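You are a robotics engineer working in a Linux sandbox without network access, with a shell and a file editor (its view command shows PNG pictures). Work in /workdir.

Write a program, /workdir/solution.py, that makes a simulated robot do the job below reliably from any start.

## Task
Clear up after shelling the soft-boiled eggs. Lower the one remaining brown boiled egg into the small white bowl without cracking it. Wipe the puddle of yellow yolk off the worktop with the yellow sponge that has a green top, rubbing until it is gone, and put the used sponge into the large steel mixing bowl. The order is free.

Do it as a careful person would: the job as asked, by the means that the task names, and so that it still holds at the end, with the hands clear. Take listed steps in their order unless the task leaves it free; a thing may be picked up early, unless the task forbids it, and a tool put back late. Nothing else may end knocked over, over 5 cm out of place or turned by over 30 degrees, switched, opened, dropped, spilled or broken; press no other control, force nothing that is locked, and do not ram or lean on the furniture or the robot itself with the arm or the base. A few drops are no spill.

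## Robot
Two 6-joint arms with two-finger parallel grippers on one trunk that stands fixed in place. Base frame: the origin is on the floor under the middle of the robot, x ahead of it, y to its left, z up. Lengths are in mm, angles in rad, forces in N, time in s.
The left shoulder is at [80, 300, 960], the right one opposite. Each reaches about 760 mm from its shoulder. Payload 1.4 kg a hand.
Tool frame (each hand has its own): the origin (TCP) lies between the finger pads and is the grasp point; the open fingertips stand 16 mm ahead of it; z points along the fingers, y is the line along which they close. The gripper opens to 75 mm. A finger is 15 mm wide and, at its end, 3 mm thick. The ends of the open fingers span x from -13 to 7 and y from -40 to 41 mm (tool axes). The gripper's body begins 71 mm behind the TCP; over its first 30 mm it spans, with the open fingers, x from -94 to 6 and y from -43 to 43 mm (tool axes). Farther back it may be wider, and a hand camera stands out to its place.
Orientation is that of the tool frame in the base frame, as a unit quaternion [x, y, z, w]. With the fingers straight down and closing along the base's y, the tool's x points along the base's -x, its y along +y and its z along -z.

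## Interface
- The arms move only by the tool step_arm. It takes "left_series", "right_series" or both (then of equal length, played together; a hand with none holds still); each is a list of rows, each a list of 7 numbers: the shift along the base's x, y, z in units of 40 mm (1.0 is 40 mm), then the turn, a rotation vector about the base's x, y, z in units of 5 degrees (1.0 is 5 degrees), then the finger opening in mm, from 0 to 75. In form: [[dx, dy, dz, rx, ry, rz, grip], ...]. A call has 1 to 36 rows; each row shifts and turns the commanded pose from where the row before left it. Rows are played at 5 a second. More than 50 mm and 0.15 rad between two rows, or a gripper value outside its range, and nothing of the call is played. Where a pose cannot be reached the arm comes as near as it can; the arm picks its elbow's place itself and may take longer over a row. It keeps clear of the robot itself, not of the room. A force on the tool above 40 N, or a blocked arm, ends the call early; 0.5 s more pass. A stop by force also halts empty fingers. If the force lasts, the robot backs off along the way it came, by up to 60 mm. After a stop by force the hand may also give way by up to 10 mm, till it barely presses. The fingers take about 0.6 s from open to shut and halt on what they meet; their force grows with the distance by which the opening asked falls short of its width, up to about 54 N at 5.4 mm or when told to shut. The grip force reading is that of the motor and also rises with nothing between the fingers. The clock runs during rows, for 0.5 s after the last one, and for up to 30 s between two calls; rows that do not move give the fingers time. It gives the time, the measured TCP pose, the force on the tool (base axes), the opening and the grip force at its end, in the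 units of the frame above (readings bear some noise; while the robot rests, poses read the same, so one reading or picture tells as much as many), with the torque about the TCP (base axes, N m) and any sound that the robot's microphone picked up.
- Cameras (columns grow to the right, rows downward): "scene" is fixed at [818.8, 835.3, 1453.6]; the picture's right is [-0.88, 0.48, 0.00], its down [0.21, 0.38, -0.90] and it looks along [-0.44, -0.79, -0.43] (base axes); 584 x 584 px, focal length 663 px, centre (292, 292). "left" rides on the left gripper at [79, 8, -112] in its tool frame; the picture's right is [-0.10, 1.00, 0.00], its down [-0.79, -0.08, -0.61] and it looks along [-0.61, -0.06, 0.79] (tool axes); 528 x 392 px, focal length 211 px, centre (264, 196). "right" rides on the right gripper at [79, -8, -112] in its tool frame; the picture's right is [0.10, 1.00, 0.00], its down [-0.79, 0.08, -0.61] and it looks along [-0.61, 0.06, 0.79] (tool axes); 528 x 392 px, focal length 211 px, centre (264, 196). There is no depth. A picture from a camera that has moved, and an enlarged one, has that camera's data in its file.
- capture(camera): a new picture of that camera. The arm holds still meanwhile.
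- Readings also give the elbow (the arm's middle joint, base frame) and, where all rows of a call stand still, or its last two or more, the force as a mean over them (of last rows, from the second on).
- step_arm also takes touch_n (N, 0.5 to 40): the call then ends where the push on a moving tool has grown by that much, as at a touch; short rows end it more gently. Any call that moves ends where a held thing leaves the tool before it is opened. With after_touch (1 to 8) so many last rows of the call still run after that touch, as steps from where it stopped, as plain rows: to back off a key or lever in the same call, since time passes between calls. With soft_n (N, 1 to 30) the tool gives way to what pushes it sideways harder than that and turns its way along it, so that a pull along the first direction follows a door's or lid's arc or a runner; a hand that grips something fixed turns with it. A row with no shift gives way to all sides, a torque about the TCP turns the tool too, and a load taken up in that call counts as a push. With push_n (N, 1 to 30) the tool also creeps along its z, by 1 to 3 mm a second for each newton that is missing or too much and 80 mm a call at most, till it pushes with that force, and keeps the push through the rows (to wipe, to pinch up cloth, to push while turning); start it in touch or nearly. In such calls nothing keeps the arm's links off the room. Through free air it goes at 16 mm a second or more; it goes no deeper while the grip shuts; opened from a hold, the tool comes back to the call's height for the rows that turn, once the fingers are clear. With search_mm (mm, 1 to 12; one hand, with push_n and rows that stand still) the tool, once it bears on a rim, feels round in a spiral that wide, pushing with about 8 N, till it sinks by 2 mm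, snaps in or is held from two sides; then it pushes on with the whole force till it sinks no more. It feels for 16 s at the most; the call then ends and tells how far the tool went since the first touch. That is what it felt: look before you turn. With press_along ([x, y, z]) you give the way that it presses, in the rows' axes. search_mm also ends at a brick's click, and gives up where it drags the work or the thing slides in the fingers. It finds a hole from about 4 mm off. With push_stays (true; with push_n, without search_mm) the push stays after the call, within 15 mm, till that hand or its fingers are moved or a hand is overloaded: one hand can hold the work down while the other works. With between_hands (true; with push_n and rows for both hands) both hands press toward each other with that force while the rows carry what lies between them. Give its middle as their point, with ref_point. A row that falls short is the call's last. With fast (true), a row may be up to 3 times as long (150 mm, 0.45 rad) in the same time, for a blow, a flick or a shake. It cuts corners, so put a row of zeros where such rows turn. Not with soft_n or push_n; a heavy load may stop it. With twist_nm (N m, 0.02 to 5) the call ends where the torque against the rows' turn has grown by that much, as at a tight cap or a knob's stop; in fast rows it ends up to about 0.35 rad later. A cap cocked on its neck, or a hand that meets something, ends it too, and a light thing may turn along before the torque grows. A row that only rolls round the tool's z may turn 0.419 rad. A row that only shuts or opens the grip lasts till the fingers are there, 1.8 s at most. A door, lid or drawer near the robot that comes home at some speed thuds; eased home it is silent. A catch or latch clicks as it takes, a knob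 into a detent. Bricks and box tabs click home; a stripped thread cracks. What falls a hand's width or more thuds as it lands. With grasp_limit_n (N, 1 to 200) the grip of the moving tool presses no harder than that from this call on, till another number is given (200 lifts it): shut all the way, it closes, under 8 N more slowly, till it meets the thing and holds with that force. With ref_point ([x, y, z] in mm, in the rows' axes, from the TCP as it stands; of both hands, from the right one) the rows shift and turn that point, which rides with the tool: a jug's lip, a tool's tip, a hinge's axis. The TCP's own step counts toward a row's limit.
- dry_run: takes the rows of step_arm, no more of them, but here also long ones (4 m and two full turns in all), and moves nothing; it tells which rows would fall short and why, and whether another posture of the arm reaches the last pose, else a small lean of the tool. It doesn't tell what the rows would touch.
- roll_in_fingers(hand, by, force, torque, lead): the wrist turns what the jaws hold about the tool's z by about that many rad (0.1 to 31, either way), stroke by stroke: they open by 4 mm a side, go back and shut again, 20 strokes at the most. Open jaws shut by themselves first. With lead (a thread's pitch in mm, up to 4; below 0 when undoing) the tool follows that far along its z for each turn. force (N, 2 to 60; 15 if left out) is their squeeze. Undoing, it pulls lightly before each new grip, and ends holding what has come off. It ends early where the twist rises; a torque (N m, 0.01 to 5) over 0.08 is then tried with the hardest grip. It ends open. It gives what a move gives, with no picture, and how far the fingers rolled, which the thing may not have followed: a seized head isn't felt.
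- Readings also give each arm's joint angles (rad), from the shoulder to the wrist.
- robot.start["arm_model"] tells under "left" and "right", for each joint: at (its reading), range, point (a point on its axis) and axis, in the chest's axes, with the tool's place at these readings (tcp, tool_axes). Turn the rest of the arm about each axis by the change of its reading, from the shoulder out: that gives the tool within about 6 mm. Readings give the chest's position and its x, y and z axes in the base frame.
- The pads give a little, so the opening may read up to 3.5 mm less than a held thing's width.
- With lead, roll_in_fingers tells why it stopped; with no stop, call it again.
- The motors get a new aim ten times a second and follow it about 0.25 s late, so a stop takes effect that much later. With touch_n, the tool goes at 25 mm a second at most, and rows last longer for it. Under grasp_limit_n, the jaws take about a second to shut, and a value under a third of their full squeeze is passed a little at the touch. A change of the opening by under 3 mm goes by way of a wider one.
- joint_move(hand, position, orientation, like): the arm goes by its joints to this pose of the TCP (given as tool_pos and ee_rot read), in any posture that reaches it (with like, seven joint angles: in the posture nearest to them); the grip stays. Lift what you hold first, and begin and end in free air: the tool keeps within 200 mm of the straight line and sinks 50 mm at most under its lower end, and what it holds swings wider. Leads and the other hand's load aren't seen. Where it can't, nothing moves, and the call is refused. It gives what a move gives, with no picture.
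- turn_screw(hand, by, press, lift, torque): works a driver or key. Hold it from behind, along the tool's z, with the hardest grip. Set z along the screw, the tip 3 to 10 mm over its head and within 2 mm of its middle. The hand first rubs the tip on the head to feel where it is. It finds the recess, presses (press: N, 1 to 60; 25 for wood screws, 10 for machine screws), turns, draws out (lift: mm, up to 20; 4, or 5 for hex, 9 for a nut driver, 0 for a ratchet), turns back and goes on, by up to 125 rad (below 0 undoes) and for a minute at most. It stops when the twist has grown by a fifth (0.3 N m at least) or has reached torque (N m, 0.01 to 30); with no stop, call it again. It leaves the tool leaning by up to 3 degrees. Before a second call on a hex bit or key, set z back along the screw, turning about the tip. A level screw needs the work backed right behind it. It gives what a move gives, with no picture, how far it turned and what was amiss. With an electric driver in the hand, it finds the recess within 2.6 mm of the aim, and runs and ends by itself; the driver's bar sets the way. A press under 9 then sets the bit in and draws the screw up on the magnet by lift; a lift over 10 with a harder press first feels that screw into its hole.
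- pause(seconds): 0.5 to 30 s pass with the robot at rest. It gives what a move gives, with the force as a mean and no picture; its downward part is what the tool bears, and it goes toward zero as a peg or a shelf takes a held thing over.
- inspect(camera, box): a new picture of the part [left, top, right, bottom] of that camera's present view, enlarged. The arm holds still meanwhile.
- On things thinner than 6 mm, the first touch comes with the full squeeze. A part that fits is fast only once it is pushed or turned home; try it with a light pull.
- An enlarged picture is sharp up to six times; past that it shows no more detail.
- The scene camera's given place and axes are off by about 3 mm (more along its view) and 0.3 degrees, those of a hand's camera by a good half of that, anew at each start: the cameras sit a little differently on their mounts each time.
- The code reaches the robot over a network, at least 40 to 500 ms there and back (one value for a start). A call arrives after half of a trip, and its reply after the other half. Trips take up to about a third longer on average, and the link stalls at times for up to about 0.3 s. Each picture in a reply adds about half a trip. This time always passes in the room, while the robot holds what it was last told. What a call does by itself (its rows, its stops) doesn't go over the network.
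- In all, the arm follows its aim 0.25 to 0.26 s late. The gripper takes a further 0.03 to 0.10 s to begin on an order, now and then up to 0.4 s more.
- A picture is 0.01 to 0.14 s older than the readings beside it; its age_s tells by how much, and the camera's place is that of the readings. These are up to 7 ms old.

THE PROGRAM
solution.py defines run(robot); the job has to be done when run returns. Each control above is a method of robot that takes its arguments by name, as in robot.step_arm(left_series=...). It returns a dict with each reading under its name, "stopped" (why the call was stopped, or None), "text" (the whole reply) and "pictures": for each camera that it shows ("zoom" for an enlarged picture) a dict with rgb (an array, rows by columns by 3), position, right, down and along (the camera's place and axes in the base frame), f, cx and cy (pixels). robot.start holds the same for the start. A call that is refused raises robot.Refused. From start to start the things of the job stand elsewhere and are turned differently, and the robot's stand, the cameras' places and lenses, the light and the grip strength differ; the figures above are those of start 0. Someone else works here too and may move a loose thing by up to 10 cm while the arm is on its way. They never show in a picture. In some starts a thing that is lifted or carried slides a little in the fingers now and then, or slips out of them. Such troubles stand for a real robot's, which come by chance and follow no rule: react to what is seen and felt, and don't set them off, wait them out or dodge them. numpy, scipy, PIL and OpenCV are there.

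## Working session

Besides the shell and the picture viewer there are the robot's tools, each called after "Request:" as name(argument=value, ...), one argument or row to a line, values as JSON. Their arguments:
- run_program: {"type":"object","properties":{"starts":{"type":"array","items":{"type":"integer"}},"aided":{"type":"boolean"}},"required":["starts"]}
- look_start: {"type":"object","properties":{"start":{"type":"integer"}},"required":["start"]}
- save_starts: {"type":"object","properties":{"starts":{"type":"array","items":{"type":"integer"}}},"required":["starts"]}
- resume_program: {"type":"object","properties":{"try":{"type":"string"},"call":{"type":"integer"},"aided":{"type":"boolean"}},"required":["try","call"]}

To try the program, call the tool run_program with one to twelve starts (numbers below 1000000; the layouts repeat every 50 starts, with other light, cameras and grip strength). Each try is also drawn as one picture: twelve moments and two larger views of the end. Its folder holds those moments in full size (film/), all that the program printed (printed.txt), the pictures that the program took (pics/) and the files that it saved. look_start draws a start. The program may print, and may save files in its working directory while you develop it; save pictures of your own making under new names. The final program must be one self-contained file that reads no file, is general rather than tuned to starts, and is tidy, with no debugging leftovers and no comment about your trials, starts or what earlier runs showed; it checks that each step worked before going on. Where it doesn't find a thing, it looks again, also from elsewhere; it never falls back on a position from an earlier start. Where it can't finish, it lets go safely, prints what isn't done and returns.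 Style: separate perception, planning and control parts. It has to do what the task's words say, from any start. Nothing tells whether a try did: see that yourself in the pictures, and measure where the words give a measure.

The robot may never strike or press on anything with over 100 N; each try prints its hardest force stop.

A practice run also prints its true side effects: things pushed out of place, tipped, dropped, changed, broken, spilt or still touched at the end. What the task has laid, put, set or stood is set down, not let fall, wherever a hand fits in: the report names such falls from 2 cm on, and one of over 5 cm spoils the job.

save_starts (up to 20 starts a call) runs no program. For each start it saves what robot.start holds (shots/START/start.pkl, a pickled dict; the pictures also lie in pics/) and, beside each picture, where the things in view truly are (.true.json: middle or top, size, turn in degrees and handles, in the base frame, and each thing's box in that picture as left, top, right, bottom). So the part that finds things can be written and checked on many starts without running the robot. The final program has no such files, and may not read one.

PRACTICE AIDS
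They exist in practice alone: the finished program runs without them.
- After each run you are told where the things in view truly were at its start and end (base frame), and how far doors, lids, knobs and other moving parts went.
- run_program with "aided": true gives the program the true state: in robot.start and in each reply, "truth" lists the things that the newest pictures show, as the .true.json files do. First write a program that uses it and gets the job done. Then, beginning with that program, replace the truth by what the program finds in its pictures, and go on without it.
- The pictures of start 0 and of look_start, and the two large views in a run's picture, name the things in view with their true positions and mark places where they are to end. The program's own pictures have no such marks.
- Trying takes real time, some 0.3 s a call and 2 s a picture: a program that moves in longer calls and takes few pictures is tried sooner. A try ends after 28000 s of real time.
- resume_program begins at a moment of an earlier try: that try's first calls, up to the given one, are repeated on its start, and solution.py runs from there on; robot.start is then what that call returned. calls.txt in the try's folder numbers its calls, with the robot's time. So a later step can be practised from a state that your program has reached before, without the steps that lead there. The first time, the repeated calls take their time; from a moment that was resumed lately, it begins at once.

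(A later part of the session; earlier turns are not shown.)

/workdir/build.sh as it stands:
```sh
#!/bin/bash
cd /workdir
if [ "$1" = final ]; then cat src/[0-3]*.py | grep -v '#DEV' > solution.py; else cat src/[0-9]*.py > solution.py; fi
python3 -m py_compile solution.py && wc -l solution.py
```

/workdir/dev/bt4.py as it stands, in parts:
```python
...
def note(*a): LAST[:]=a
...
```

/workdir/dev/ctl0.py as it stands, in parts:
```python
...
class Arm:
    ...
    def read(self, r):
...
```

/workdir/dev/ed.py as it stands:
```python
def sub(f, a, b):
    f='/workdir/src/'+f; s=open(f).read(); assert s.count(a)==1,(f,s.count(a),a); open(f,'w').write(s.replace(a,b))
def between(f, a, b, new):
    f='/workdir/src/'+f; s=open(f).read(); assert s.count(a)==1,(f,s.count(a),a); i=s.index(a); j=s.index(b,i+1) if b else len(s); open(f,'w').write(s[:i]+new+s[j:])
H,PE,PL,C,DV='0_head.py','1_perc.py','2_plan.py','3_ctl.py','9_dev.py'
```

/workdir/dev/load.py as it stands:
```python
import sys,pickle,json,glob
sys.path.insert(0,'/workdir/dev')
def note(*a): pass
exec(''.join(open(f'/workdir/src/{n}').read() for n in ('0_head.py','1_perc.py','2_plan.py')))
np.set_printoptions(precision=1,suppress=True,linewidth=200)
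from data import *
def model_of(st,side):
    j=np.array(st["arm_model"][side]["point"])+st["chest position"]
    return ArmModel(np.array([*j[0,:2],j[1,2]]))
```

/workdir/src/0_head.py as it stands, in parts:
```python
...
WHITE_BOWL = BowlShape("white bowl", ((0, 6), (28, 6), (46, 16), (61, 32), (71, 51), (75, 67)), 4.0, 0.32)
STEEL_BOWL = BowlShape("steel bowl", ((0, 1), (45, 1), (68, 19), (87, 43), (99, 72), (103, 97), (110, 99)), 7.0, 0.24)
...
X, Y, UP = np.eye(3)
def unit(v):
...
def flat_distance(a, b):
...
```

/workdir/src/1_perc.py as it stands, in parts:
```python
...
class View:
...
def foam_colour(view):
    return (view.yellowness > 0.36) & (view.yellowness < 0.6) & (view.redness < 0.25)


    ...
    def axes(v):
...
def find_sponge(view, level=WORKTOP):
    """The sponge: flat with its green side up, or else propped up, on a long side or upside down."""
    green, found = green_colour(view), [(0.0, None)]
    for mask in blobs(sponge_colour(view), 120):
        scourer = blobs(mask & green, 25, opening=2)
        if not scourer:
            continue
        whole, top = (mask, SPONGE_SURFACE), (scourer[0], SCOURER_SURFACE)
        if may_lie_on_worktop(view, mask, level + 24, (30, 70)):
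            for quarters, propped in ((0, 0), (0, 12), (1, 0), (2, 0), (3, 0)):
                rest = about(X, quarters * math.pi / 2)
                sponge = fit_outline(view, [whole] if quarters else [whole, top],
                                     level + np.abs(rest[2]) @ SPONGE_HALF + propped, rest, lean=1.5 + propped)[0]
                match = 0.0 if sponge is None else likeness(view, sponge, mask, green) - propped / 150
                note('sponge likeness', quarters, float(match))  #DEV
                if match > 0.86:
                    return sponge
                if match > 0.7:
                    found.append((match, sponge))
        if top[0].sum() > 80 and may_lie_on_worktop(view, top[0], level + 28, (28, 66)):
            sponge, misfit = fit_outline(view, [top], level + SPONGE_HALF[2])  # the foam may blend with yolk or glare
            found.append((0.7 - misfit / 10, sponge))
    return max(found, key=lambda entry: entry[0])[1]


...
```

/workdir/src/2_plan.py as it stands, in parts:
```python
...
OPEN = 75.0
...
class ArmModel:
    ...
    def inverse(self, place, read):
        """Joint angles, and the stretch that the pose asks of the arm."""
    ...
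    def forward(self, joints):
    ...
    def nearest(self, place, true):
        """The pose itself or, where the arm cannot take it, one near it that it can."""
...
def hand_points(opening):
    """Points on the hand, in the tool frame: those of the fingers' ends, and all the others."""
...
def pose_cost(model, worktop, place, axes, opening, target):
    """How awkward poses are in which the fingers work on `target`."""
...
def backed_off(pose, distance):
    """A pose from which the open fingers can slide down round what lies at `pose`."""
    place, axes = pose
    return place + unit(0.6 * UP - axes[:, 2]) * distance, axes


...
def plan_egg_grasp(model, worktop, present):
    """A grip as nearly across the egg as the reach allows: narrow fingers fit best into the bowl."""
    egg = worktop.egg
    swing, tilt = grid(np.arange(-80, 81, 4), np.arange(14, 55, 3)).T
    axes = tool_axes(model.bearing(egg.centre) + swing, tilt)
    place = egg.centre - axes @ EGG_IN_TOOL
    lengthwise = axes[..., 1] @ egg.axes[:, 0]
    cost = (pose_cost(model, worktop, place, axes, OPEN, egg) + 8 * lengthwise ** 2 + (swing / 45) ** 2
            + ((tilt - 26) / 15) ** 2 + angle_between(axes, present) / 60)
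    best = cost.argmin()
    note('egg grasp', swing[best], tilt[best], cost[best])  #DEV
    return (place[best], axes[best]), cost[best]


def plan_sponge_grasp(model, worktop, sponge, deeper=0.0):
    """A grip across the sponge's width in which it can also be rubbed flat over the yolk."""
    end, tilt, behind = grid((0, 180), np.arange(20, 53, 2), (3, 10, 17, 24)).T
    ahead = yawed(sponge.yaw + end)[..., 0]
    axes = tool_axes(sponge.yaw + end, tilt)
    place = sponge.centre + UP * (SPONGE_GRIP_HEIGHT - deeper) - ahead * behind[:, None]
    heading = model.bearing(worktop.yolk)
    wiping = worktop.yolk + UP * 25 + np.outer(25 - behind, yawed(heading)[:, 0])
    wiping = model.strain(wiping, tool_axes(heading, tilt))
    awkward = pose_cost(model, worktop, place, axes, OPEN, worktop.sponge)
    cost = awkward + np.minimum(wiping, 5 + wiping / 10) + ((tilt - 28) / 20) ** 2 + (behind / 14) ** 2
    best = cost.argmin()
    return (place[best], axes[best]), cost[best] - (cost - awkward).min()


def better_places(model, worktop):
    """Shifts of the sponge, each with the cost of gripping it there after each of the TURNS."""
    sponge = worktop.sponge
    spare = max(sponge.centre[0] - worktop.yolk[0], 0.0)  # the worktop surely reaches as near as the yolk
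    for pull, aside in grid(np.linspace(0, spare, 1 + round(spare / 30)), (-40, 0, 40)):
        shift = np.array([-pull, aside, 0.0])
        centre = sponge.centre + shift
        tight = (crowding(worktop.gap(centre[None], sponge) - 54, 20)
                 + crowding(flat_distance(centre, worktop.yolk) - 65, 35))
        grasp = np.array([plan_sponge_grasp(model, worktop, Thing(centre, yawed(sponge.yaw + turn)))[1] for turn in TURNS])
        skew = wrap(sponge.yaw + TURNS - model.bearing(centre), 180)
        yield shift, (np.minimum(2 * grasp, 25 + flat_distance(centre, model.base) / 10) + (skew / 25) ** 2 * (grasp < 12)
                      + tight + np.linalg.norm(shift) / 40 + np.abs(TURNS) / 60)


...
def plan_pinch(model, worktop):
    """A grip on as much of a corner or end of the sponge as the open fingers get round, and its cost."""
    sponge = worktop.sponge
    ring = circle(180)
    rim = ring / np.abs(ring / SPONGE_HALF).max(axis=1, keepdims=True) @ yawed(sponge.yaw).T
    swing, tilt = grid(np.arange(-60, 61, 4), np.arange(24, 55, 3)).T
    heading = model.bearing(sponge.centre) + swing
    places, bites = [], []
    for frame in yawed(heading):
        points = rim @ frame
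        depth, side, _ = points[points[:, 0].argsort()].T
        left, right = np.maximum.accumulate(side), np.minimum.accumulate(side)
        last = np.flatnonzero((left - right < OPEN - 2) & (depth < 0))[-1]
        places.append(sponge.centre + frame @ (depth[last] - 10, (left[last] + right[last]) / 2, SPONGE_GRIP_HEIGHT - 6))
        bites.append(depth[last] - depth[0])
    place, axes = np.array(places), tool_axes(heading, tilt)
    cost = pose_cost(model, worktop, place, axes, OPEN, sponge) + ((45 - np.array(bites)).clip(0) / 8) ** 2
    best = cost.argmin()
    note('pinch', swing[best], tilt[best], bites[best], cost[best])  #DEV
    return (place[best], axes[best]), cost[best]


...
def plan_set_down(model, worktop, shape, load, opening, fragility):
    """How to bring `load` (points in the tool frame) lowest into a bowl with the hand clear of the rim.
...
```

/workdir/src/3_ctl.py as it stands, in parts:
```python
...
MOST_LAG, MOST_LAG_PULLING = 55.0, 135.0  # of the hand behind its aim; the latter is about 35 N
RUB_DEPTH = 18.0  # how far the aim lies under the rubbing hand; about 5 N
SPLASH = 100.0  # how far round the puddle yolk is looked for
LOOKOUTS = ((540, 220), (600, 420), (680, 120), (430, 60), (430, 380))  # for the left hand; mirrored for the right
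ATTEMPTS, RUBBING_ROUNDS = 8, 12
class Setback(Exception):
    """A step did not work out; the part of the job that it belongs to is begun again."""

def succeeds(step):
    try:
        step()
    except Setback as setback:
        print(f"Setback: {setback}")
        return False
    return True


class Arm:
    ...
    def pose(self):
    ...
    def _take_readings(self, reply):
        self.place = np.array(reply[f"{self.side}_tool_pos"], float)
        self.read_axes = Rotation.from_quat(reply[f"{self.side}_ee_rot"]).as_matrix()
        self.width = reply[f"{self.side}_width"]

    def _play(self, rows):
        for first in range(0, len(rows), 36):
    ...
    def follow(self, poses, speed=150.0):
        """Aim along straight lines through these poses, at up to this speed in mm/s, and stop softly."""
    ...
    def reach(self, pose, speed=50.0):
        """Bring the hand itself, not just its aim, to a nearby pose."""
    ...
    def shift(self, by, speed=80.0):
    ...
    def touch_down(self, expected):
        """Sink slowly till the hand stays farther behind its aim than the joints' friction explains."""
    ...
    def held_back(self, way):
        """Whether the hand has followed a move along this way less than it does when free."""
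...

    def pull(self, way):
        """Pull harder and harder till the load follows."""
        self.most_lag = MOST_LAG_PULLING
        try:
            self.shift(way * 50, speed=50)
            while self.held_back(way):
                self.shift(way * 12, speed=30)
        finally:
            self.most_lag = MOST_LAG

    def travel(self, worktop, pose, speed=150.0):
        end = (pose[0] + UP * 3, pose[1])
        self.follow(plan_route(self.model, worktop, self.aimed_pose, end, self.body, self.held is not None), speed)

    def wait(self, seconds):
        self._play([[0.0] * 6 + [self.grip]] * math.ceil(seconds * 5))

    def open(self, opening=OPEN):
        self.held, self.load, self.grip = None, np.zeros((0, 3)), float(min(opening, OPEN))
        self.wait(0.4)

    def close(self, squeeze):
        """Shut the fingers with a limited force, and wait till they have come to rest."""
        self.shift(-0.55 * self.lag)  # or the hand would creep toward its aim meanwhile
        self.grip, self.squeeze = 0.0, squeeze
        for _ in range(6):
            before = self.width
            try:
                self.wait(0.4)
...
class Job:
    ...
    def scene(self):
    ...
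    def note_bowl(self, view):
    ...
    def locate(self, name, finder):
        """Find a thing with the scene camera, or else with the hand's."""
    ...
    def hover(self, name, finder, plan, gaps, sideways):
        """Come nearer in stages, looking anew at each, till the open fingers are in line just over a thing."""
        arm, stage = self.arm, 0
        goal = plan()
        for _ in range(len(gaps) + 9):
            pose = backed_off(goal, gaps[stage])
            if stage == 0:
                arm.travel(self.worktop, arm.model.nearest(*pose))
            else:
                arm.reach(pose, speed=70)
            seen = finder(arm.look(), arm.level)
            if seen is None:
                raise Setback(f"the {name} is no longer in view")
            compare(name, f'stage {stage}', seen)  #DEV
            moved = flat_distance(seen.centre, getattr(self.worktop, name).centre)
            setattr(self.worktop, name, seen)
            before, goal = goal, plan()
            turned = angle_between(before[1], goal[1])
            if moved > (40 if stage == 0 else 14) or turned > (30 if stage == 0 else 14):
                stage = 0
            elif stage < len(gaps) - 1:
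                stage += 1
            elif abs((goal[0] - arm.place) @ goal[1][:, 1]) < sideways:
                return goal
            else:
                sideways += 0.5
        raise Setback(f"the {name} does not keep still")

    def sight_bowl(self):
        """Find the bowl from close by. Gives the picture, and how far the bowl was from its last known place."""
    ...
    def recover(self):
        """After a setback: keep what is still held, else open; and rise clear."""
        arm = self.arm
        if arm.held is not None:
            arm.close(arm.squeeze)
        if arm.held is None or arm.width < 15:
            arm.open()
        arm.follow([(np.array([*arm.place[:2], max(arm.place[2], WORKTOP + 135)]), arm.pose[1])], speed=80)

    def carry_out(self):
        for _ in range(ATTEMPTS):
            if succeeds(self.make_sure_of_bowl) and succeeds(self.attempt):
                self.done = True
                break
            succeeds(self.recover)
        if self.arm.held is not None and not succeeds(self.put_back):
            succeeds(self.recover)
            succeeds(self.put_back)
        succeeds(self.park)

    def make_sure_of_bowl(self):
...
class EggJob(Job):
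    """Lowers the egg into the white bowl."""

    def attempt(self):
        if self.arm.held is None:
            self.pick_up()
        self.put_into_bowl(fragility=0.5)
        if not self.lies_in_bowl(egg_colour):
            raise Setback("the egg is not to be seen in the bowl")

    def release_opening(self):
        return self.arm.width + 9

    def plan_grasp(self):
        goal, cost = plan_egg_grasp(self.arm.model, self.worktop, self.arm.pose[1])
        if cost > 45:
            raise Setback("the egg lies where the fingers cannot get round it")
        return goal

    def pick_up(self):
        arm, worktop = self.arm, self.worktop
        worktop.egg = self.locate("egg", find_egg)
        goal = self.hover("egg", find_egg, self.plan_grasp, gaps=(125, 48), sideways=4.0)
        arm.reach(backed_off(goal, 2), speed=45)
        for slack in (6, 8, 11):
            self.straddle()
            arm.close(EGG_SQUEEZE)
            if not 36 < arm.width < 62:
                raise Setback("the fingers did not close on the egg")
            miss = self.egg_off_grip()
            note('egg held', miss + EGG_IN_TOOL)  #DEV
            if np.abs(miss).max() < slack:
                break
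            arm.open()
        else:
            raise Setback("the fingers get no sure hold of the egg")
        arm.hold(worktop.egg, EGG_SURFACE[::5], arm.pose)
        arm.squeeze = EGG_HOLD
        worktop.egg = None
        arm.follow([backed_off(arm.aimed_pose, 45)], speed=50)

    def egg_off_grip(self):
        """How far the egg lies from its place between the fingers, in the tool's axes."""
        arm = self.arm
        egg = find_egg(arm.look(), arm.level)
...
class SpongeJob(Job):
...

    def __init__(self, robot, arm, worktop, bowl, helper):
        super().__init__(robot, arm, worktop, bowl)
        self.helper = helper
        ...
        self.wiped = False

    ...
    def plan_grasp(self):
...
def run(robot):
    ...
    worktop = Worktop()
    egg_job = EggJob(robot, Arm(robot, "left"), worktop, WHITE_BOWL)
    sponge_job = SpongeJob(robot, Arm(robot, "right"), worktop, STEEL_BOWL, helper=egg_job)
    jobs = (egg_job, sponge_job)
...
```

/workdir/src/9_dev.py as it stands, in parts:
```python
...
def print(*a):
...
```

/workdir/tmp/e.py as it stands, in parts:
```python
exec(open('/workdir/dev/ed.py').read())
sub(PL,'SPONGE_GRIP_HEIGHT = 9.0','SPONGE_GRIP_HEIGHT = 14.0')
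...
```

View /workdir/m.png

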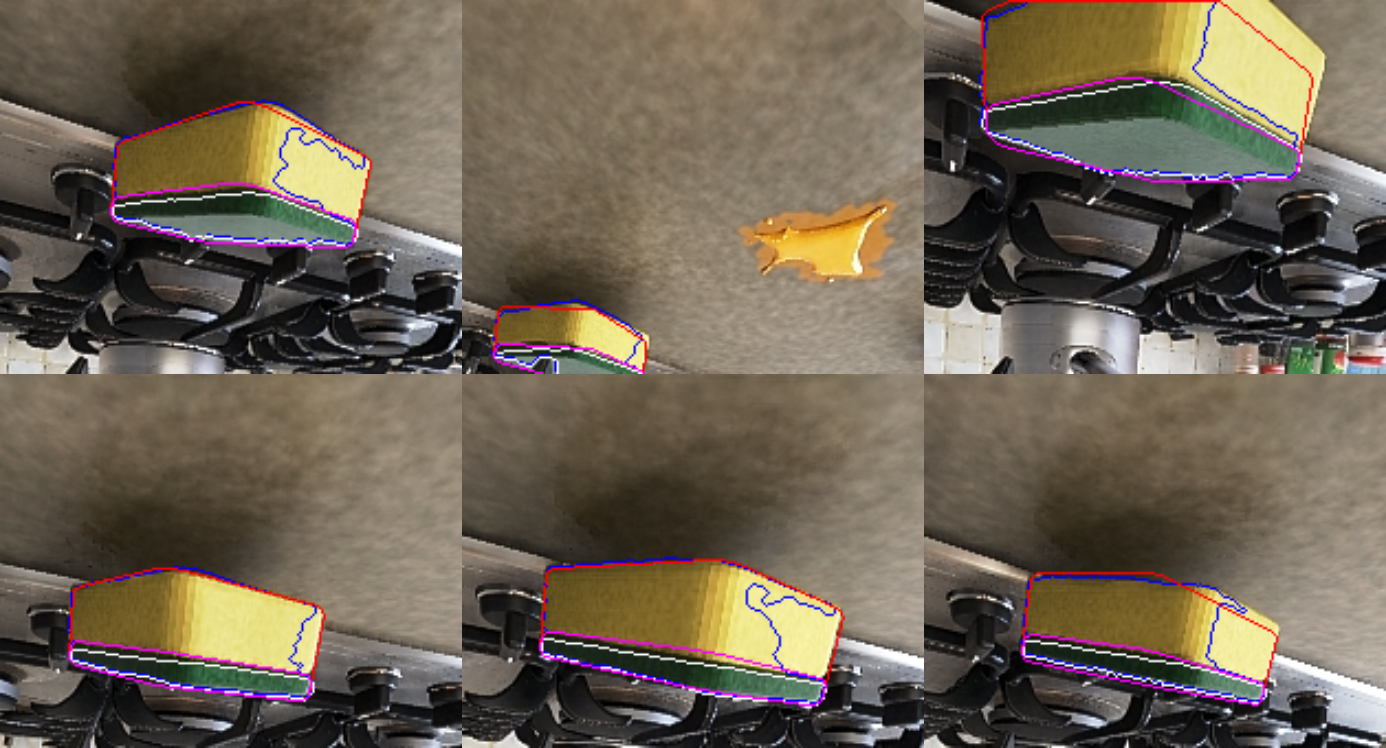

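```bash
cd /workdir; python3 - <<'E'
exec(open('/workdir/dev/ed.py').read())
sub(PE,'''    return (view.yellowness > 0.36) & (view.yellowness < 0.6) & (view.redness < 0.25)''','''    pale = (view.value > 0.88) & (view.yellowness > 0.25) & (view.redness < 0.12)  # in full light
    return pale | (view.yellowness > 0.36) & (view.yellowness < 0.6) & (view.redness < 0.25)''')
sub(PE,'(0, 12), (1, 0)','(0, 18), (1, 0)')
sub(PE,'propped / 150','propped / 400')
sub(PE,"note('sponge likeness', quarters, float(match))","note('sponge likeness', float(match), quarters)")
sub(C,'''def succeeds(step):''','''class Impasse(Exception):
    """Trying again would not help."""


def succeeds(step):''')
between(C,'''    def pull(self, way):''','''    def travel(self,''','''    def pull(self, way):
        """Pull harder and harder till the load follows, but not beyond the robot's limit of force."""
        start = self.pose
        self.most_lag = MOST_LAG_PULLING
        try:
            self.shift(way * 80, speed=50)
            while self.held_back(way):
                self.shift(way * 12, speed=30)
        except Setback as setback:
            if self.width < 1:
                raise
            succeeds(lambda: self.follow([start], speed=50))
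            raise Impasse("the load is stuck fast") from setback
        finally:
            self.most_lag = MOST_LAG

    def renew_aim(self):
        """Give the aim outright; after a stop, it is not known exactly where the robot has put it."""
        self.aim = self.model.forward(np.clip(self.model.inverse(*self.aim)[0], self.model.LOW, self.model.HIGH))
        try:
            self._take_readings(self.robot.joint_move(
                hand=self.side, position=self.aim[0].tolist(), like=self.joints,
                orientation=Rotation.from_matrix(self.aim[1]).as_quat().tolist()))
        except self.robot.Refused as refusal:
            raise Setback(f"a move was refused ({refusal})") from refusal
        note('renewed aim', self.lag)  #DEV

''')
sub(C,'''        self.width = reply[f"{self.side}_width"]
''','''        self.width = reply[f"{self.side}_width"]
        self.joints = list(reply[f"{self.side}_joint angles"])
''')
sub(C,'''WORKTOP + 135)]), arm.pose[1])], speed=80)
''','''WORKTOP + 135)]), arm.pose[1])], speed=80)
        arm.renew_aim()
''')
between(C,'''        for _ in range(ATTEMPTS):''','''        if self.arm.held is not None and not succeeds''','''        try:
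            for _ in range(ATTEMPTS):
                self.done = succeeds(self.make_sure_of_bowl) and succeeds(self.attempt)
                if self.done:
                    break
                succeeds(self.recover)
        except Impasse as impasse:
            print(f"Giving up: {impasse}")
            succeeds(self.recover)
''')
E
cat dev/bt4.py | head -12; python3 dev/st.py scene; python3 dev/st.py hand '022_*' '017_*' | sed 's/ ([^)]*)//g'
```

```text
exec(open('/workdir/dev/load.py').read())
import time
NM={WHITE_BOWL:'cereal bowl',STEEL_BOWL:'steel mixing bowl'}
LAST=[]
def note(*a): LAST[:]=a
def mkview(p):
    v=View(p); P,A=p['pose']
    v.clear&=~grown(v.silhouette(placed(np.vstack(hand_points(p['width'])),P,A)),6)
    th=None
    if p['held']:
        th=Thing(P+A@p['held'][0],A@p['held'][1])
        v.clear&=~grown(v.silhouette((EGG_SURFACE if p['side']=='left' else SPONGE_SURFACE)@th.axes.T+th.centre),6)
0:0.90 -5,-2,-2;3 | 1:0.91 9,-10,-3;2 | 2:0.91 1,-2,0;0 | 3:0.88 0,-5,1;4 | 4:3.00 -7,21,-12;6 | 5:0.87 -2,15,-8;1 | 6:0.92 -1,-10,-1;1 | 7:0.87 0,-6,-2;-3 | 8:0.89 1,-8,-3;-1 | 9:0.88 -4,7,-1;-4 | 10:0.91 6,-6,-3;2 | 11:3.00 4,12,-8;-13 | 12:0.91 -5,-15,0;-2 | 13:0.90 -2,-1,1;1 | 14:0.89 -1,7,-2;-5 | 15:0.90 1,1,1;0 | 16:0.89 -8,-4,-2;0 | 17:0.86 2,-1,-6;0 | 18:0.88 0,-2,-3;2 | 19:0.91 0,2,-4;-2 | 20:0.87 4,4,-1;-6 | 21:3.00 -8,4,-7;1 | 22:0.87 -11,5,-6;3 | 23:3.00 4,13,-4;2 | 24:3.00 0,4,-8;-5 | 25:0.88 4,-14,-2;1 | 26:0.88 3,14,-2;-4 | 27:0.89 5,1,-4;-2 | 28:0.91 -4,-2,-3;-1 | 29:0.87 -12,16,-9;1 | 30:3.00 32,-68,20;-71 | 31:0.86 -5,16,-4;-6 | 32:0.91 3,-6,0;2 | 33:0.91 -1,-3,0;0 | 34:0.88 0,5,-5;-3 | 35:3.00 8,10,-10;-2 | 36:0.89 -7,-20,-4;3 | 37:3.00 0,0,-3;11 | 38:0.91 6,-11,0;2 | 39:3.00 -2,18,1;-6
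017_start13 0.90 0,13,3;-2 | 0.92 2,7,6;-1 | 0.93 2,5,6;-1 | 0.94 1,5,5;-1 | 0.94 1,6,5;0 | 0.92 1,8,5;-1
017_start18 3.00 -1,5,-1;-2 | 0.97 1,3,0;0 | 0.88 0,4,2;1 | 0.89 1,2,3;0 | 0.91 1,3,2;0
017_start19 0.95 8,8,1;0 | 0.92 4,3,5;2 | 0.92 3,5,7;1 | 0.93 3,3,6;2 | 0.92 3,3,6;2 | 0.90 4,3,5;3
017_start20 0.87 5,2,-4;4 | 0.91 8,-1,-7;2 | 0.92 7,-1,-3;2 | 0.91 8,-4,-5;1 | 0.91 8,-4,-4;2
017_start21 0.92 -3,-1,0;1 | 0.94 -1,-2,0;1 | 0.94 -2,-2,0;1 | 0.95 -1,-2,-1;1 | 0.96 0,-2,-1;1
017_start22 3.00 -- | 0.94 5,-6,-2;1 | 0.94 2,-5,-2;1 | 0.93 4,-7,-3;0 | 0.94 4,-6,-3;0
017_start23 0.91 5,3,-3;-1 | 0.93 4,2,-2;-1 | 0.93 4,-2,-1;-1 | 0.93 3,-2,-1;-1 | 0.94 3,-1,-2;0 | 0.94 4,-1,-1;0
017_start24 3.00 5,4,-4;4 | 0.89 4,1,-1;-1 | 0.88 2,3,-1;1 | 3.00 4,4,-3;2 | 0.90 3,0,0;-1 | 0.87 2,3,-1;3
017_start25 0.92 4,3,0;0 | 0.95 3,0,0;1 | 0.95 3,2,0;0 | 0.94 3,1,1;0 | 0.95 4,-1,0;0 | 0.95 5,-1,0;0
017_start26 0.92 4,6,-1;0 | 0.94 5,2,0;0 | 0.93 4,5,-1;0 | 0.90 5,2,0;0 | 0.90 6,-1,1;0 | 0.91 6,-1,1;0
022_start13 0.89 -1,14,3;-1 | 0.93 2,6,5;0 | 0.93 2,5,7;0 | 0.93 2,6,5;0 | 0.93 3,6,5;0 | 0.95 1,8,3;0
022_start24 0.87 5,6,-2;0 | 3.00 -- | 0.89 2,4,0;1 | 0.87 5,4,-2;2 | 0.91 3,0,1;1 | 0.88 3,3,1;3
022_start39 3.00 -1,2,4;2 | 3.00 3,-2,2;2 | 3.00 0,-1,2;4 | 0.90 5,0,0;-3 | 3.00 -2,0,3;3 | 3.00 3,-1,1;1
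```

```bash
cd /workdir; python3 - <<'E'
exec(open('/workdir/dev/ed.py').read())
sub(PL,'''    return place + unit(0.6 * UP - axes[:, 2]) * distance, axes
''','''    return place + unit(0.6 * UP - axes[..., 2]) * distance, axes


def grip_cost(model, worktop, place, axes, target):
    """How awkward grips are, counting how far the reach puts the fingers out of line on their way down."""
    above, _ = model.nearest(*backed_off((place, axes), 48))
    askew = ((above - model.nearest(place, axes)[0]) * axes[..., 1]).sum(axis=-1)
    return pose_cost(model, worktop, place, axes, OPEN, target) + (askew / 3) ** 2
''')
sub(PL,'(pose_cost(model, worktop, place, axes, OPEN, egg) + 8','(grip_cost(model, worktop, place, axes, egg) + 8')
sub(PL,'awkward = pose_cost(model, worktop, place, axes, OPEN, worktop.sponge)','awkward = grip_cost(model, worktop, place, axes, worktop.sponge)')
sub(PL,'cost = pose_cost(model, worktop, place, axes, OPEN, sponge) + ((45','cost = grip_cost(model, worktop, place, axes, sponge) + ((45')
sub(C,'''                arm.travel(self.worktop, arm.model.nearest(*pose))
            else:''','''                arm.travel(self.worktop, arm.model.nearest(*pose))
                self.note_bowl(self.scene())
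            else:''')
between(C,'''    def plan_grasp(self):
        goal, cost = plan_egg_grasp''','''        goal = self.hover("egg"''','''    def plan_grasp(self):
        worktop = self.worktop
        goal, cost = plan_egg_grasp(self.arm.model, worktop, self.arm.pose[1])
        if cost > 16 and not self.bowl_shifted and flat_distance(worktop.egg.centre, worktop.bowls[self.bowl]) < 135:
            self.make_room()
            raise Setback("the bowl stood too near the egg")
        if cost > 45:
            raise Setback("the egg lies where the fingers cannot get round it")
        return goal

    def make_room(self):
        """Slide the bowl a little away from the egg, with the shut fingers pressed on its bottom."""
        arm, worktop = self.arm, self.worktop
        self.sight_bowl()
        away = unit((worktop.bowls[self.bowl] - worktop.egg.centre) * (1, 1, 0))
        over, inside, _ = plan_set_down(arm.model, worktop, self.bowl, hand_points(0)[0], 0, fragility=0.5)
        arm.open(0)
        arm.follow([over], speed=90)
        arm.reach(inside, speed=40)
        arm.touch_down(inside[0][2])
        self.bowl_shifted = True
        arm.shift(away * BOWL_SHIFT, speed=25)
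        arm.shift(-arm.lag * (0.7, 0.7, 0))
        arm.shift(over[0] - inside[0], speed=60)
        arm.open()
        self.sight_bowl()

    def pick_up(self):
        arm, worktop = self.arm, self.worktop
        worktop.egg = self.locate("egg", find_egg)
''')
sub(C,'''    """Lowers the egg into the white bowl."""
''','''    """Lowers the egg into the white bowl."""

    def __init__(self, robot, arm, worktop):
        super().__init__(robot, arm, worktop, WHITE_BOWL)
        self.bowl_shifted = False
''')
sub(C,'''    def __init__(self, robot, arm, worktop, bowl, helper):
        super().__init__(robot, arm, worktop, bowl)''','''    def __init__(self, robot, arm, worktop, helper):
        super().__init__(robot, arm, worktop, STEEL_BOWL)''')
sub(C,'worktop, WHITE_BOWL)\n    sponge_job','worktop)\n    sponge_job')
sub(C,'worktop, STEEL_BOWL, helper','worktop, helper')
sub(C,'SPLASH = 100.0','BOWL_SHIFT = 42.0  # how far the white bowl may be slid, once, to get at the egg\nSPLASH = 100.0')
E
python3 dev/dists.py | awk '{printf "%s:%s ",$1,$10}'; echo; cat dev/plans.py | head -20; ./build.sh
```

```text
0:3.0 1:2.6 2:5.3 3:2.2 4:2.5 5:2.3 6:3.7 7:2.6 8:5.7 9:2.3 10:2.8 11:3.2 12:3.2 13:2.8 14:3.7 15:2.6 16:3.3 17:2.6 18:2.8 19:3.3 20:2.4 21:2.4 22:4.1 23:2.5 24:8.5 25:2.9 26:3.2 27:2.5 28:2.5 29:2.5 30:2.7 31:2.5 32:2.0 33:3.3 34:2.6 35:3.4 36:2.3 37:2.6 38:2.6 39:2.6 
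exec(open('/workdir/dev/load.py').read())
import time
LAST=[]
def note(*a): LAST[:]=a
for i in range(40):
    st,T=shot(i); m=model_of(st,'right'); w=Worktop(); c=lambda n,z:np.array([*T[n]['centre'][:2],z],float)
    w.bowls={WHITE_BOWL:c('cereal bowl',900),STEEL_BOWL:c('steel mixing bowl',900)}
    w.egg=Thing(c('boiled egg',920),yawed(110)); w.sponge=Thing(c('sponge',916),yawed(spyaw(T['sponge'])))
    eg=plan_egg_grasp(model_of(st,'left'),w,tool_axes(15,15))[1]
    w.yolk=c('boiled egg',900)+(-9,-163,0); w.egg=None; out=[]
    for b in (4,7,10,13):
        g,k=plan_sponge_grasp(m,w,w.sponge); out.append(f'{k:.1f}')
        if k<b: break
        t=time.time(); o,a,sh,tu=plan_nudge(m,w); out.append(f'[{LAST[1]:.0f} {LAST[2]} {sh[:2]} {tu} {time.time()-t:.0f}s]'); w.sponge=Thing(w.sponge.centre+sh,yawed(w.sponge.yaw+tu))
    if len(out)>1 or eg>5: print(i,f'egg {eg:.1f}',*out)
1716 solution.py
```

Request:
run_program(
  starts=[24,39,27,28,29,30,31,32,33,34],
  aided=true,
)

```text
start 24: the program ran to its end; ended at 665 s after 427 calls; force stops 0; side effects: none; picture: runs/027_start24/film.png
truly, at the start (base frame, mm): boiled egg middle [560.0, 187.0, 920.0], turned -70.0 degrees; cereal bowl middle [551.0, 319.0, 934.0], turned 96.0 degrees; sponge middle [684.0, -62.0, 921.0]; steel mixing bowl middle [556.0, -344.0, 950.0], turned 23.0 degrees
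truly, at the end (base frame, mm): boiled egg middle [602.0, 293.0, 928.0], turned -128.0 degrees; cereal bowl middle [596.0, 290.0, 934.0], turned 97.0 degrees; sponge middle [690.0, -91.0, 930.0]; steel mixing bowl middle [556.0, -344.0, 950.0], turned 23.0 degrees
truly, parts that move: back left burner knob turns from 0 (shut) to 150 (open) degrees: 0 at the start, 0 to 0 on the way, 0 at the end; front left burner knob turns from 0 (shut) to 150 (open) degrees: 0 at the start, 0 to 0 on the way, 0 at the end; middle burner knob turns from 0 (shut) to 150 (open) degrees: 0 at the start, 0 to 0 on the way, 0 at the end; front right burner knob turns from 0 (shut) to 150 (open) degrees: 0 at the start, 0 to 0 on the way, 0 at the end; back right burner knob turns from 0 (shut) to 150 (open) degrees: 0 at the start, 0 to 0 on the way, 0 at the end; top narrow unit drawer slides from 0 (shut) to 660 (open) mm: 0 at the start, 0 to 0 on the way, 0 at the end; top wide unit pan drawer slides from 0 (shut) to 660 (open) mm: 0 at the start, 0 to 0 on the way, 0 at the end; second narrow unit drawer slides from 0 (shut) to 660 (open) mm: 0 at the start, 0 to 0 on the way, 0 at the end
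Setback: the egg is no longer in view
Setback: the bowl stood too near the egg
Setback: stopped in row 2 (right hand): the held thing left the tool; the commanded pose is now the measured one
Setback: the sponge does not keep still
Setback: the sponge does not keep still
Setback: the sponge does not keep still
Setback: the sponge does not keep still
Setback: the sponge does not keep still
Setback: stopped in row 2 (right hand): the held thing left the tool; the commanded pose is now the measured one
Setback: stopped in row 1 (right hand): the held thing left the tool; the commanded pose is now the measured one
NOT done: wiping up the yolk
NOT done: putting the sponge into the steel bowl
RESULT True False False

start 39: the program ran to its end; ended at 653 s after 412 calls; force stops 1, the hardest at 40 N; side effects: none; picture: runs/027_start39/film.png
truly, at the start (base frame, mm): boiled egg middle [560.0, 187.0, 920.0], turned -70.0 degrees; cereal bowl middle [605.0, 444.0, 934.0], turned 134.0 degrees; sponge middle [688.0, -67.0, 933.0]; steel mixing bowl middle [580.0, -381.0, 950.0], turned -82.0 degrees; back left burner knob middle [769.0, 147.0, 916.0], turned to 0.0 degrees (shut 0.0, open 150.0); back right burner knob middle [769.0, -117.0, 916.0], turned to 0.0 degrees (shut 0.0, open 150.0); front left burner knob middle [769.0, 81.0, 916.0], turned to 0.0 degrees (shut 0.0, open 150.0); top narrow unit drawer middle [790.0, 475.0, 778.0], slid to 0.0 (shut 0.0, open 660.0)
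truly, at the end (base frame, mm): boiled egg middle [619.0, 453.0, 928.0], turned 7.0 degrees; cereal bowl middle [605.0, 444.0, 934.0], turned 134.0 degrees; sponge middle [688.0, -65.0, 934.0]; steel mixing bowl middle [580.0, -381.0, 950.0], turned -82.0 degrees
truly, parts that move: back left burner knob turns from 0 (shut) to 150 (open) degrees: 0 at the start, 0 to 0 on the way, 0 at the end; back right burner knob turns from 0 (shut) to 150 (open) degrees: 0 at the start, 0 to 0 on the way, 0 at the end; front left burner knob turns from 0 (shut) to 150 (open) degrees: 0 at the start, 0 to 0 on the way, 0 at the end; top narrow unit drawer slides from 0 (shut) to 660 (open) mm: 0 at the start, 0 to 0 on the way, 0 at the end; middle burner knob turns from 0 (shut) to 150 (open) degrees: 0 at the start, 0 to 0 on the way, 0 at the end; front right burner knob turns from 0 (shut) to 150 (open) degrees: 0 at the start, 0 to 0 on the way, 0 at the end; top wide unit pan drawer slides from 0 (shut) to 660 (open) mm: 0 at the start, 0 to 0 on the way, 0 at the end
Setback: the sponge does not keep still
Setback: the sponge does not keep still
Setback: the sponge does not keep still
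Setback: the sponge does not keep still
Setback: the sponge does not keep still
Setback: stopped in row 2 (right hand): the force on the tool passed its limit at 40 N (the readings are from after the stop); the commanded pose is now the measured one
Setback: the sponge does not keep still
Setback: the sponge does not keep still
NOT done: wiping up the yolk
NOT done: putting the sponge into the steel bowl
RESULT True False False

start 27: the program ran to its end; ended at 587 s after 196 calls; force stops 0; side effects: none; picture: runs/027_start27/film.png
truly, at the start (base frame, mm): boiled egg middle [410.0, 137.0, 920.0], turned -70.0 degrees; cereal bowl middle [382.0, 296.0, 934.0], turned 108.0 degrees; sponge middle [363.0, -145.0, 916.0]; steel mixing bowl middle [485.0, -379.0, 950.0], turned 89.0 degrees; back left burner knob middle [619.0, 97.0, 916.0], turned to 0.0 degrees (shut 0.0, open 150.0); front left burner knob middle [619.0, 31.0, 916.0], turned to 0.0 degrees (shut 0.0, open 150.0); top narrow unit drawer middle [640.0, 425.0, 778.0], slid to 0.0 (shut 0.0, open 660.0); striped tea towel middle [716.0, 430.0, 911.0], its own corners [[588.0, 514.0, 903.0], [583.0, 498.0, 908.0], [586.0, 495.0, 915.0], [601.0, 512.0, 917.0]], 27% lying open
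truly, at the end (base frame, mm): boiled egg middle [394.0, 299.0, 928.0], turned -5.0 degrees; cereal bowl middle [382.0, 296.0, 934.0], turned 108.0 degrees; sponge middle [487.0, -372.0, 925.0]; steel mixing bowl middle [485.0, -379.0, 950.0], turned 89.0 degrees; back right burner knob middle [619.0, -167.0, 916.0], turned to 0.0 degrees (shut 0.0, open 150.0)
truly, parts that move: back left burner knob turns from 0 (shut) to 150 (open) degrees: 0 at the start, 0 to 0 on the way, 0 at the end; front left burner knob turns from 0 (shut) to 150 (open) degrees: 0 at the start, 0 to 0 on the way, 0 at the end; top narrow unit drawer slides from 0 (shut) to 660 (open) mm: 0 at the start, 0 to 0 on the way, 0 at the end; back right burner knob turns from 0 (shut) to 150 (open) degrees: 0 at the start, 0 to 0 on the way, 0 at the end; front right burner knob turns from 0 (shut) to 150 (open) degrees: 0 at the start, 0 to 0 on the way, 0 at the end; middle burner knob turns from 0 (shut) to 150 (open) degrees: 0 at the start, 0 to 0 on the way, 0 at the end; top wide unit pan drawer slides from 0 (shut) to 660 (open) mm: 0 at the start, 0 to 0 on the way, 0 at the end; second narrow unit drawer slides from 0 (shut) to 660 (open) mm: 0 at the start, 0 to 0 on the way, 0 at the end
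RESULT True True True

start 28: the program ran to its end; ended at 271 s after 115 calls; force stops 0; side effects: none; picture: runs/027_start28/film.png
truly, at the start (base frame, mm): boiled egg middle [460.0, 187.0, 920.0], turned -70.0 degrees; cereal bowl middle [512.0, 402.0, 934.0], turned -160.0 degrees; sponge middle [498.0, -76.0, 916.0]; steel mixing bowl middle [518.0, -327.0, 950.0], turned 83.0 degrees; back left burner knob middle [669.0, 147.0, 916.0], turned to 0.0 degrees (shut 0.0, open 150.0); back right burner knob middle [669.0, -117.0, 916.0], turned to 0.0 degrees (shut 0.0, open 150.0); front left burner knob middle [669.0, 81.0, 916.0], turned to 0.0 degrees (shut 0.0, open 150.0); top narrow unit drawer middle [690.0, 475.0, 778.0], slid to 0.0 (shut 0.0, open 660.0); front right burner knob middle [669.0, -51.0, 916.0], turned to 0.0 degrees (shut 0.0, open 150.0); top wide unit pan drawer middle [686.0, -85.0, 775.0], slid to 0.0 (shut 0.0, open 660.0)
truly, at the end (base frame, mm): boiled egg middle [522.0, 407.0, 928.0], turned 2.0 degrees; cereal bowl middle [512.0, 402.0, 934.0], turned -160.0 degrees; sponge middle [513.0, -326.0, 925.0]; steel mixing bowl middle [518.0, -327.0, 950.0], turned 83.0 degrees
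truly, parts that move: back left burner knob turns from 0 (shut) to 150 (open) degrees: 0 at the start, 0 to 0 on the way, 0 at the end; back right burner knob turns from 0 (shut) to 150 (open) degrees: 0 at the start, 0 to 0 on the way, 0 at the end; front left burner knob turns from 0 (shut) to 150 (open) degrees: 0 at the start, 0 to 0 on the way, 0 at the end; top narrow unit drawer slides from 0 (shut) to 660 (open) mm: 0 at the start, 0 to 0 on the way, 0 at the end; front right burner knob turns from 0 (shut) to 150 (open) degrees: 0 at the start, 0 to 0 on the way, 0 at the end; top wide unit pan drawer slides from 0 (shut) to 660 (open) mm: 0 at the start, 0 to 0 on the way, 0 at the end; middle burner knob turns from 0 (shut) to 150 (open) degrees: 0 at the start, 0 to 0 on the way, 0 at the end
RESULT True True True

start 29: the program ran to its end; ended at 267 s after 117 calls; force stops 0; side effects: none; picture: runs/027_start29/film.png
truly, at the start (base frame, mm): boiled egg middle [460.0, 187.0, 920.0], turned -70.0 degrees; cereal bowl middle [484.0, 393.0, 934.0], turned -22.0 degrees; sponge middle [512.0, -80.0, 916.0]; steel mixing bowl middle [489.0, -382.0, 950.0], turned 88.0 degrees; back right burner knob middle [669.0, -117.0, 916.0], turned to 0.0 degrees (shut 0.0, open 150.0); back left burner knob middle [669.0, 147.0, 916.0], turned to 0.0 degrees (shut 0.0, open 150.0); front right burner knob middle [669.0, -51.0, 916.0], turned to 0.0 degrees (shut 0.0, open 150.0); front left burner knob middle [669.0, 81.0, 916.0], turned to 0.0 degrees (shut 0.0, open 150.0); top wide unit pan drawer middle [686.0, -85.0, 775.0], slid to 0.0 (shut 0.0, open 660.0); top narrow unit drawer middle [690.0, 475.0, 778.0], slid to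 0.0 (shut 0.0, open 660.0)
truly, at the end (base frame, mm): boiled egg middle [491.0, 400.0, 928.0], turned 4.0 degrees; cereal bowl middle [484.0, 393.0, 934.0], turned -22.0 degrees; sponge middle [488.0, -385.0, 925.0]; steel mixing bowl middle [489.0, -382.0, 950.0], turned 88.0 degrees
truly, parts that move: back right burner knob turns from 0 (shut) to 150 (open) degrees: 0 at the start, 0 to 0 on the way, 0 at the end; back left burner knob turns from 0 (shut) to 150 (open) degrees: 0 at the start, 0 to 0 on the way, 0 at the end; front right burner knob turns from 0 (shut) to 150 (open) degrees: 0 at the start, 0 to 0 on the way, 0 at the end; front left burner knob turns from 0 (shut) to 150 (open) degrees: 0 at the start, 0 to 0 on the way, 0 at the end; top wide unit pan drawer slides from 0 (shut) to 660 (open) mm: 0 at the start, 0 to 0 on the way, 0 at the end; top narrow unit drawer slides from 0 (shut) to 660 (open) mm: 0 at the start, 0 to 0 on the way, 0 at the end; middle burner knob turns from 0 (shut) to 150 (open) degrees: 0 at the start, 0 to 0 on the way, 0 at the end; second narrow unit drawer slides from 0 (shut) to 660 (open) mm: 0 at the start, 0 to 0 on the way, 0 at the end
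RESULT True True True

start 30: the program ran to its end; ended at 214 s after 97 calls; force stops 0; side effects: none; picture: runs/027_start30/film.png
truly, at the start (base frame, mm): boiled egg middle [560.0, 187.0, 920.0], turned -70.0 degrees; cereal bowl middle [606.0, 353.0, 934.0], turned -49.0 degrees; sponge middle [551.0, -84.0, 916.0]; steel mixing bowl middle [548.0, -372.0, 950.0], turned -175.0 degrees; back left burner knob middle [769.0, 147.0, 916.0], turned to 0.0 degrees (shut 0.0, open 150.0); front left burner knob middle [769.0, 81.0, 916.0], turned to 0.0 degrees (shut 0.0, open 150.0); top narrow unit drawer middle [790.0, 475.0, 778.0], slid to 0.0 (shut 0.0, open 660.0)
truly, at the end (base frame, mm): boiled egg middle [618.0, 357.0, 928.0], turned -44.0 degrees; cereal bowl middle [606.0, 353.0, 934.0], turned -49.0 degrees; sponge middle [544.0, -374.0, 925.0]; steel mixing bowl middle [548.0, -372.0, 950.0], turned -175.0 degrees
truly, parts that move: back left burner knob turns from 0 (shut) to 150 (open) degrees: 0 at the start, 0 to 0 on the way, 0 at the end; front left burner knob turns from 0 (shut) to 150 (open) degrees: 0 at the start, 0 to 0 on the way, 0 at the end; top narrow unit drawer slides from 0 (shut) to 660 (open) mm: 0 at the start, 0 to 0 on the way, 0 at the end; middle burner knob turns from 0 (shut) to 150 (open) degrees: 0 at the start, 0 to 0 on the way, 0 at the end; front right burner knob turns from 0 (shut) to 150 (open) degrees: 0 at the start, 0 to 0 on the way, 0 at the end; back right burner knob turns from 0 (shut) to 150 (open) degrees: 0 at the start, 0 to 0 on the way, 0 at the end; top wide unit pan drawer slides from 0 (shut) to 660 (open) mm: 0 at the start, 0 to 0 on the way, 0 at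 the end; second narrow unit drawer slides from 0 (shut) to 660 (open) mm: 0 at the start, 0 to 0 on the way, 0 at the end
RESULT True True True

start 31: the program ran to its end; ended at 534 s after 185 calls; force stops 0; side effects: none; picture: runs/027_start31/film.png
truly, at the start (base frame, mm): boiled egg middle [560.0, 87.0, 920.0], turned -70.0 degrees; cereal bowl middle [564.0, 289.0, 934.0], turned 131.0 degrees; sponge middle [639.0, -176.0, 916.0]; steel mixing bowl middle [562.0, -465.0, 950.0], turned -152.0 degrees; back right burner knob middle [769.0, -217.0, 916.0], turned to 0.0 degrees (shut 0.0, open 150.0); front right burner knob middle [769.0, -151.0, 916.0], turned to 0.0 degrees (shut 0.0, open 150.0); top wide unit pan drawer middle [786.0, -185.0, 775.0], slid to 0.0 (shut 0.0, open 660.0); middle burner knob middle [769.0, -85.0, 916.0], turned to 0.0 degrees (shut 0.0, open 150.0)
truly, at the end (base frame, mm): boiled egg middle [563.0, 292.0, 928.0], turned -11.0 degrees; cereal bowl middle [564.0, 289.0, 934.0], turned 131.0 degrees; sponge middle [559.0, -464.0, 924.0]; steel mixing bowl middle [562.0, -465.0, 950.0], turned -152.0 degrees
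truly, parts that move: back right burner knob turns from 0 (shut) to 150 (open) degrees: 0 at the start, 0 to 0 on the way, 0 at the end; front right burner knob turns from 0 (shut) to 150 (open) degrees: 0 at the start, 0 to 0 on the way, 0 at the end; top wide unit pan drawer slides from 0 (shut) to 660 (open) mm: 0 at the start, 0 to 0 on the way, 0 at the end; middle burner knob turns from 0 (shut) to 150 (open) degrees: 0 at the start, 0 to 0 on the way, 0 at the end; back left burner knob turns from 0 (shut) to 150 (open) degrees: 0 at the start, 0 to 0 on the way, 0 at the end; front left burner knob turns from 0 (shut) to 150 (open) degrees: 0 at the start, 0 to 0 on the way, 0 at the end; top narrow unit drawer slides from 0 (shut) to 660 (open) mm: 0 at the start, 0 to 0 on the way, 0 at the end; second narrow unit drawer slides from 0 (shut) to 660 (open) mm: 0 at the start, 0 to 0 on the way, 0 at the end
RESULT True True True

start 32: the program ran to its end; ended at 262 s after 106 calls; force stops 0; side effects: none; picture: runs/027_start32/film.png
truly, at the start (base frame, mm): boiled egg middle [460.0, 87.0, 920.0], turned -70.0 degrees; cereal bowl middle [542.0, 320.0, 934.0], turned -169.0 degrees; sponge middle [492.0, -182.0, 916.0]; steel mixing bowl middle [477.0, -399.0, 950.0], turned 88.0 degrees; back right burner knob middle [669.0, -217.0, 916.0], turned to 0.0 degrees (shut 0.0, open 150.0); front right burner knob middle [669.0, -151.0, 916.0], turned to 0.0 degrees (shut 0.0, open 150.0); top narrow unit drawer middle [690.0, 375.0, 778.0], slid to 0.0 (shut 0.0, open 660.0); middle burner knob middle [669.0, -85.0, 916.0], turned to 0.0 degrees (shut 0.0, open 150.0); top wide unit pan drawer middle [686.0, -185.0,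 775.0], slid to 0.0 (shut 0.0, open 660.0); front left burner knob middle [669.0, -19.0, 916.0], turned to 0.0 degrees (shut 0.0, open 150.0); back left burner knob middle [669.0, 47.0, 916.0], turned to 0.0 degrees (shut 0.0, open 150.0)
truly, at the end (base frame, mm): boiled egg middle [553.0, 333.0, 928.0], turned -83.0 degrees; cereal bowl middle [542.0, 320.0, 934.0], turned -169.0 degrees; sponge middle [475.0, -398.0, 925.0]; steel mixing bowl middle [477.0, -399.0, 950.0], turned 88.0 degrees; back right burner knob middle [669.0, -217.0, 916.0], turned to 0.0 degrees (shut 0.0, open 150.0)
truly, parts that move: back right burner knob turns from 0 (shut) to 150 (open) degrees: 0 at the start, 0 to 0 on the way, 0 at the end; front right burner knob turns from 0 (shut) to 150 (open) degrees: 0 at the start, 0 to 0 on the way, 0 at the end; top narrow unit drawer slides from 0 (shut) to 660 (open) mm: 0 at the start, 0 to 0 on the way, 0 at the end; middle burner knob turns from 0 (shut) to 150 (open) degrees: 0 at the start, 0 to 0 on the way, 0 at the end; top wide unit pan drawer slides from 0 (shut) to 660 (open) mm: 0 at the start, 0 to 0 on the way, 0 at the end; front left burner knob turns from 0 (shut) to 150 (open) degrees: 0 at the start, 0 to 0 on the way, 0 at the end; back left burner knob turns from 0 (shut) to 150 (open) degrees: 0 at the start, 0 to 0 on the way, 0 at the end; second narrow unit drawer slides from 0 (shut) to 660 (open) mm: 0 at the start, 0 to 0 on the way, 0 at the end
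RESULT True True True

start 33: the program ran to its end; ended at 409 s after 156 calls; force stops 0; side effects: none; picture: runs/027_start33/film.png
truly, at the start (base frame, mm): boiled egg middle [610.0, 137.0, 920.0], turned -70.0 degrees; cereal bowl middle [621.0, 355.0, 934.0], turned -111.0 degrees; sponge middle [540.0, -127.0, 916.0]; steel mixing bowl middle [662.0, -338.0, 950.0], turned 3.0 degrees; back right burner knob middle [819.0, -167.0, 916.0], turned to 0.0 degrees (shut 0.0, open 150.0)
truly, at the end (base frame, mm): boiled egg middle [630.0, 357.0, 928.0], turned -8.0 degrees; cereal bowl middle [621.0, 355.0, 934.0], turned -111.0 degrees; sponge middle [662.0, -338.0, 925.0]; steel mixing bowl middle [662.0, -338.0, 950.0], turned 3.0 degrees
truly, parts that move: back right burner knob turns from 0 (shut) to 150 (open) degrees: 0 at the start, 0 to 0 on the way, 0 at the end; back left burner knob turns from 0 (shut) to 150 (open) degrees: 0 at the start, 0 to 0 on the way, 0 at the end; front left burner knob turns from 0 (shut) to 150 (open) degrees: 0 at the start, 0 to 0 on the way, 0 at the end; middle burner knob turns from 0 (shut) to 150 (open) degrees: 0 at the start, 0 to 0 on the way, 0 at the end; front right burner knob turns from 0 (shut) to 150 (open) degrees: 0 at the start, 0 to 0 on the way, 0 at the end; top narrow unit drawer slides from 0 (shut) to 660 (open) mm: 0 at the start, 0 to 0 on the way, 0 at the end; top wide unit pan drawer slides from 0 (shut) to 660 (open) mm: 0 at the start, 0 to 0 on the way, 0 at the end; second narrow unit drawer slides from 0 (shut) to 660 (open) mm: 0 at the start, 0 to 0 on the way, 0 at the end
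RESULT True True True

start 34: the program ran to its end; ended at 294 s after 123 calls; force stops 0; side effects: none; picture: runs/027_start34/film.png
truly, at the start (base frame, mm): boiled egg middle [560.0, 187.0, 920.0], turned -70.0 degrees; cereal bowl middle [613.0, 434.0, 934.0], turned -76.0 degrees; sponge middle [533.0, -64.0, 916.0]; steel mixing bowl middle [579.0, -401.0, 950.0], turned -64.0 degrees; back left burner knob middle [769.0, 147.0, 916.0], turned to 0.0 degrees (shut 0.0, open 150.0); back right burner knob middle [769.0, -117.0, 916.0], turned to 0.0 degrees (shut 0.0, open 150.0); front left burner knob middle [769.0, 81.0, 916.0], turned to 0.0 degrees (shut 0.0, open 150.0); top narrow unit drawer middle [790.0, 475.0, 778.0], slid to 0.0 (shut 0.0, open 660.0); front right burner knob middle [769.0, -51.0, 916.0], turned to 0.0 degrees (shut 0.0, open 150.0)
truly, at the end (base frame, mm): boiled egg middle [628.0, 441.0, 928.0], turned 1.0 degrees; cereal bowl middle [613.0, 434.0, 934.0], turned -76.0 degrees; sponge middle [574.0, -403.0, 925.0]; steel mixing bowl middle [579.0, -401.0, 950.0], turned -64.0 degrees
truly, parts that move: back left burner knob turns from 0 (shut) to 150 (open) degrees: 0 at the start, 0 to 0 on the way, 0 at the end; back right burner knob turns from 0 (shut) to 150 (open) degrees: 0 at the start, 0 to 0 on the way, 0 at the end; front left burner knob turns from 0 (shut) to 150 (open) degrees: 0 at the start, 0 to 0 on the way, 0 at the end; top narrow unit drawer slides from 0 (shut) to 660 (open) mm: 0 at the start, 0 to 0 on the way, 0 at the end; front right burner knob turns from 0 (shut) to 150 (open) degrees: 0 at the start, 0 to 0 on the way, 0 at the end; middle burner knob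 turns from 0 (shut) to 150 (open) degrees: 0 at the start, 0 to 0 on the way, 0 at the end; top wide unit pan drawer slides from 0 (shut) to 660 (open) mm: 0 at the start, 0 to 0 on the way, 0 at the end
RESULT True True True
```

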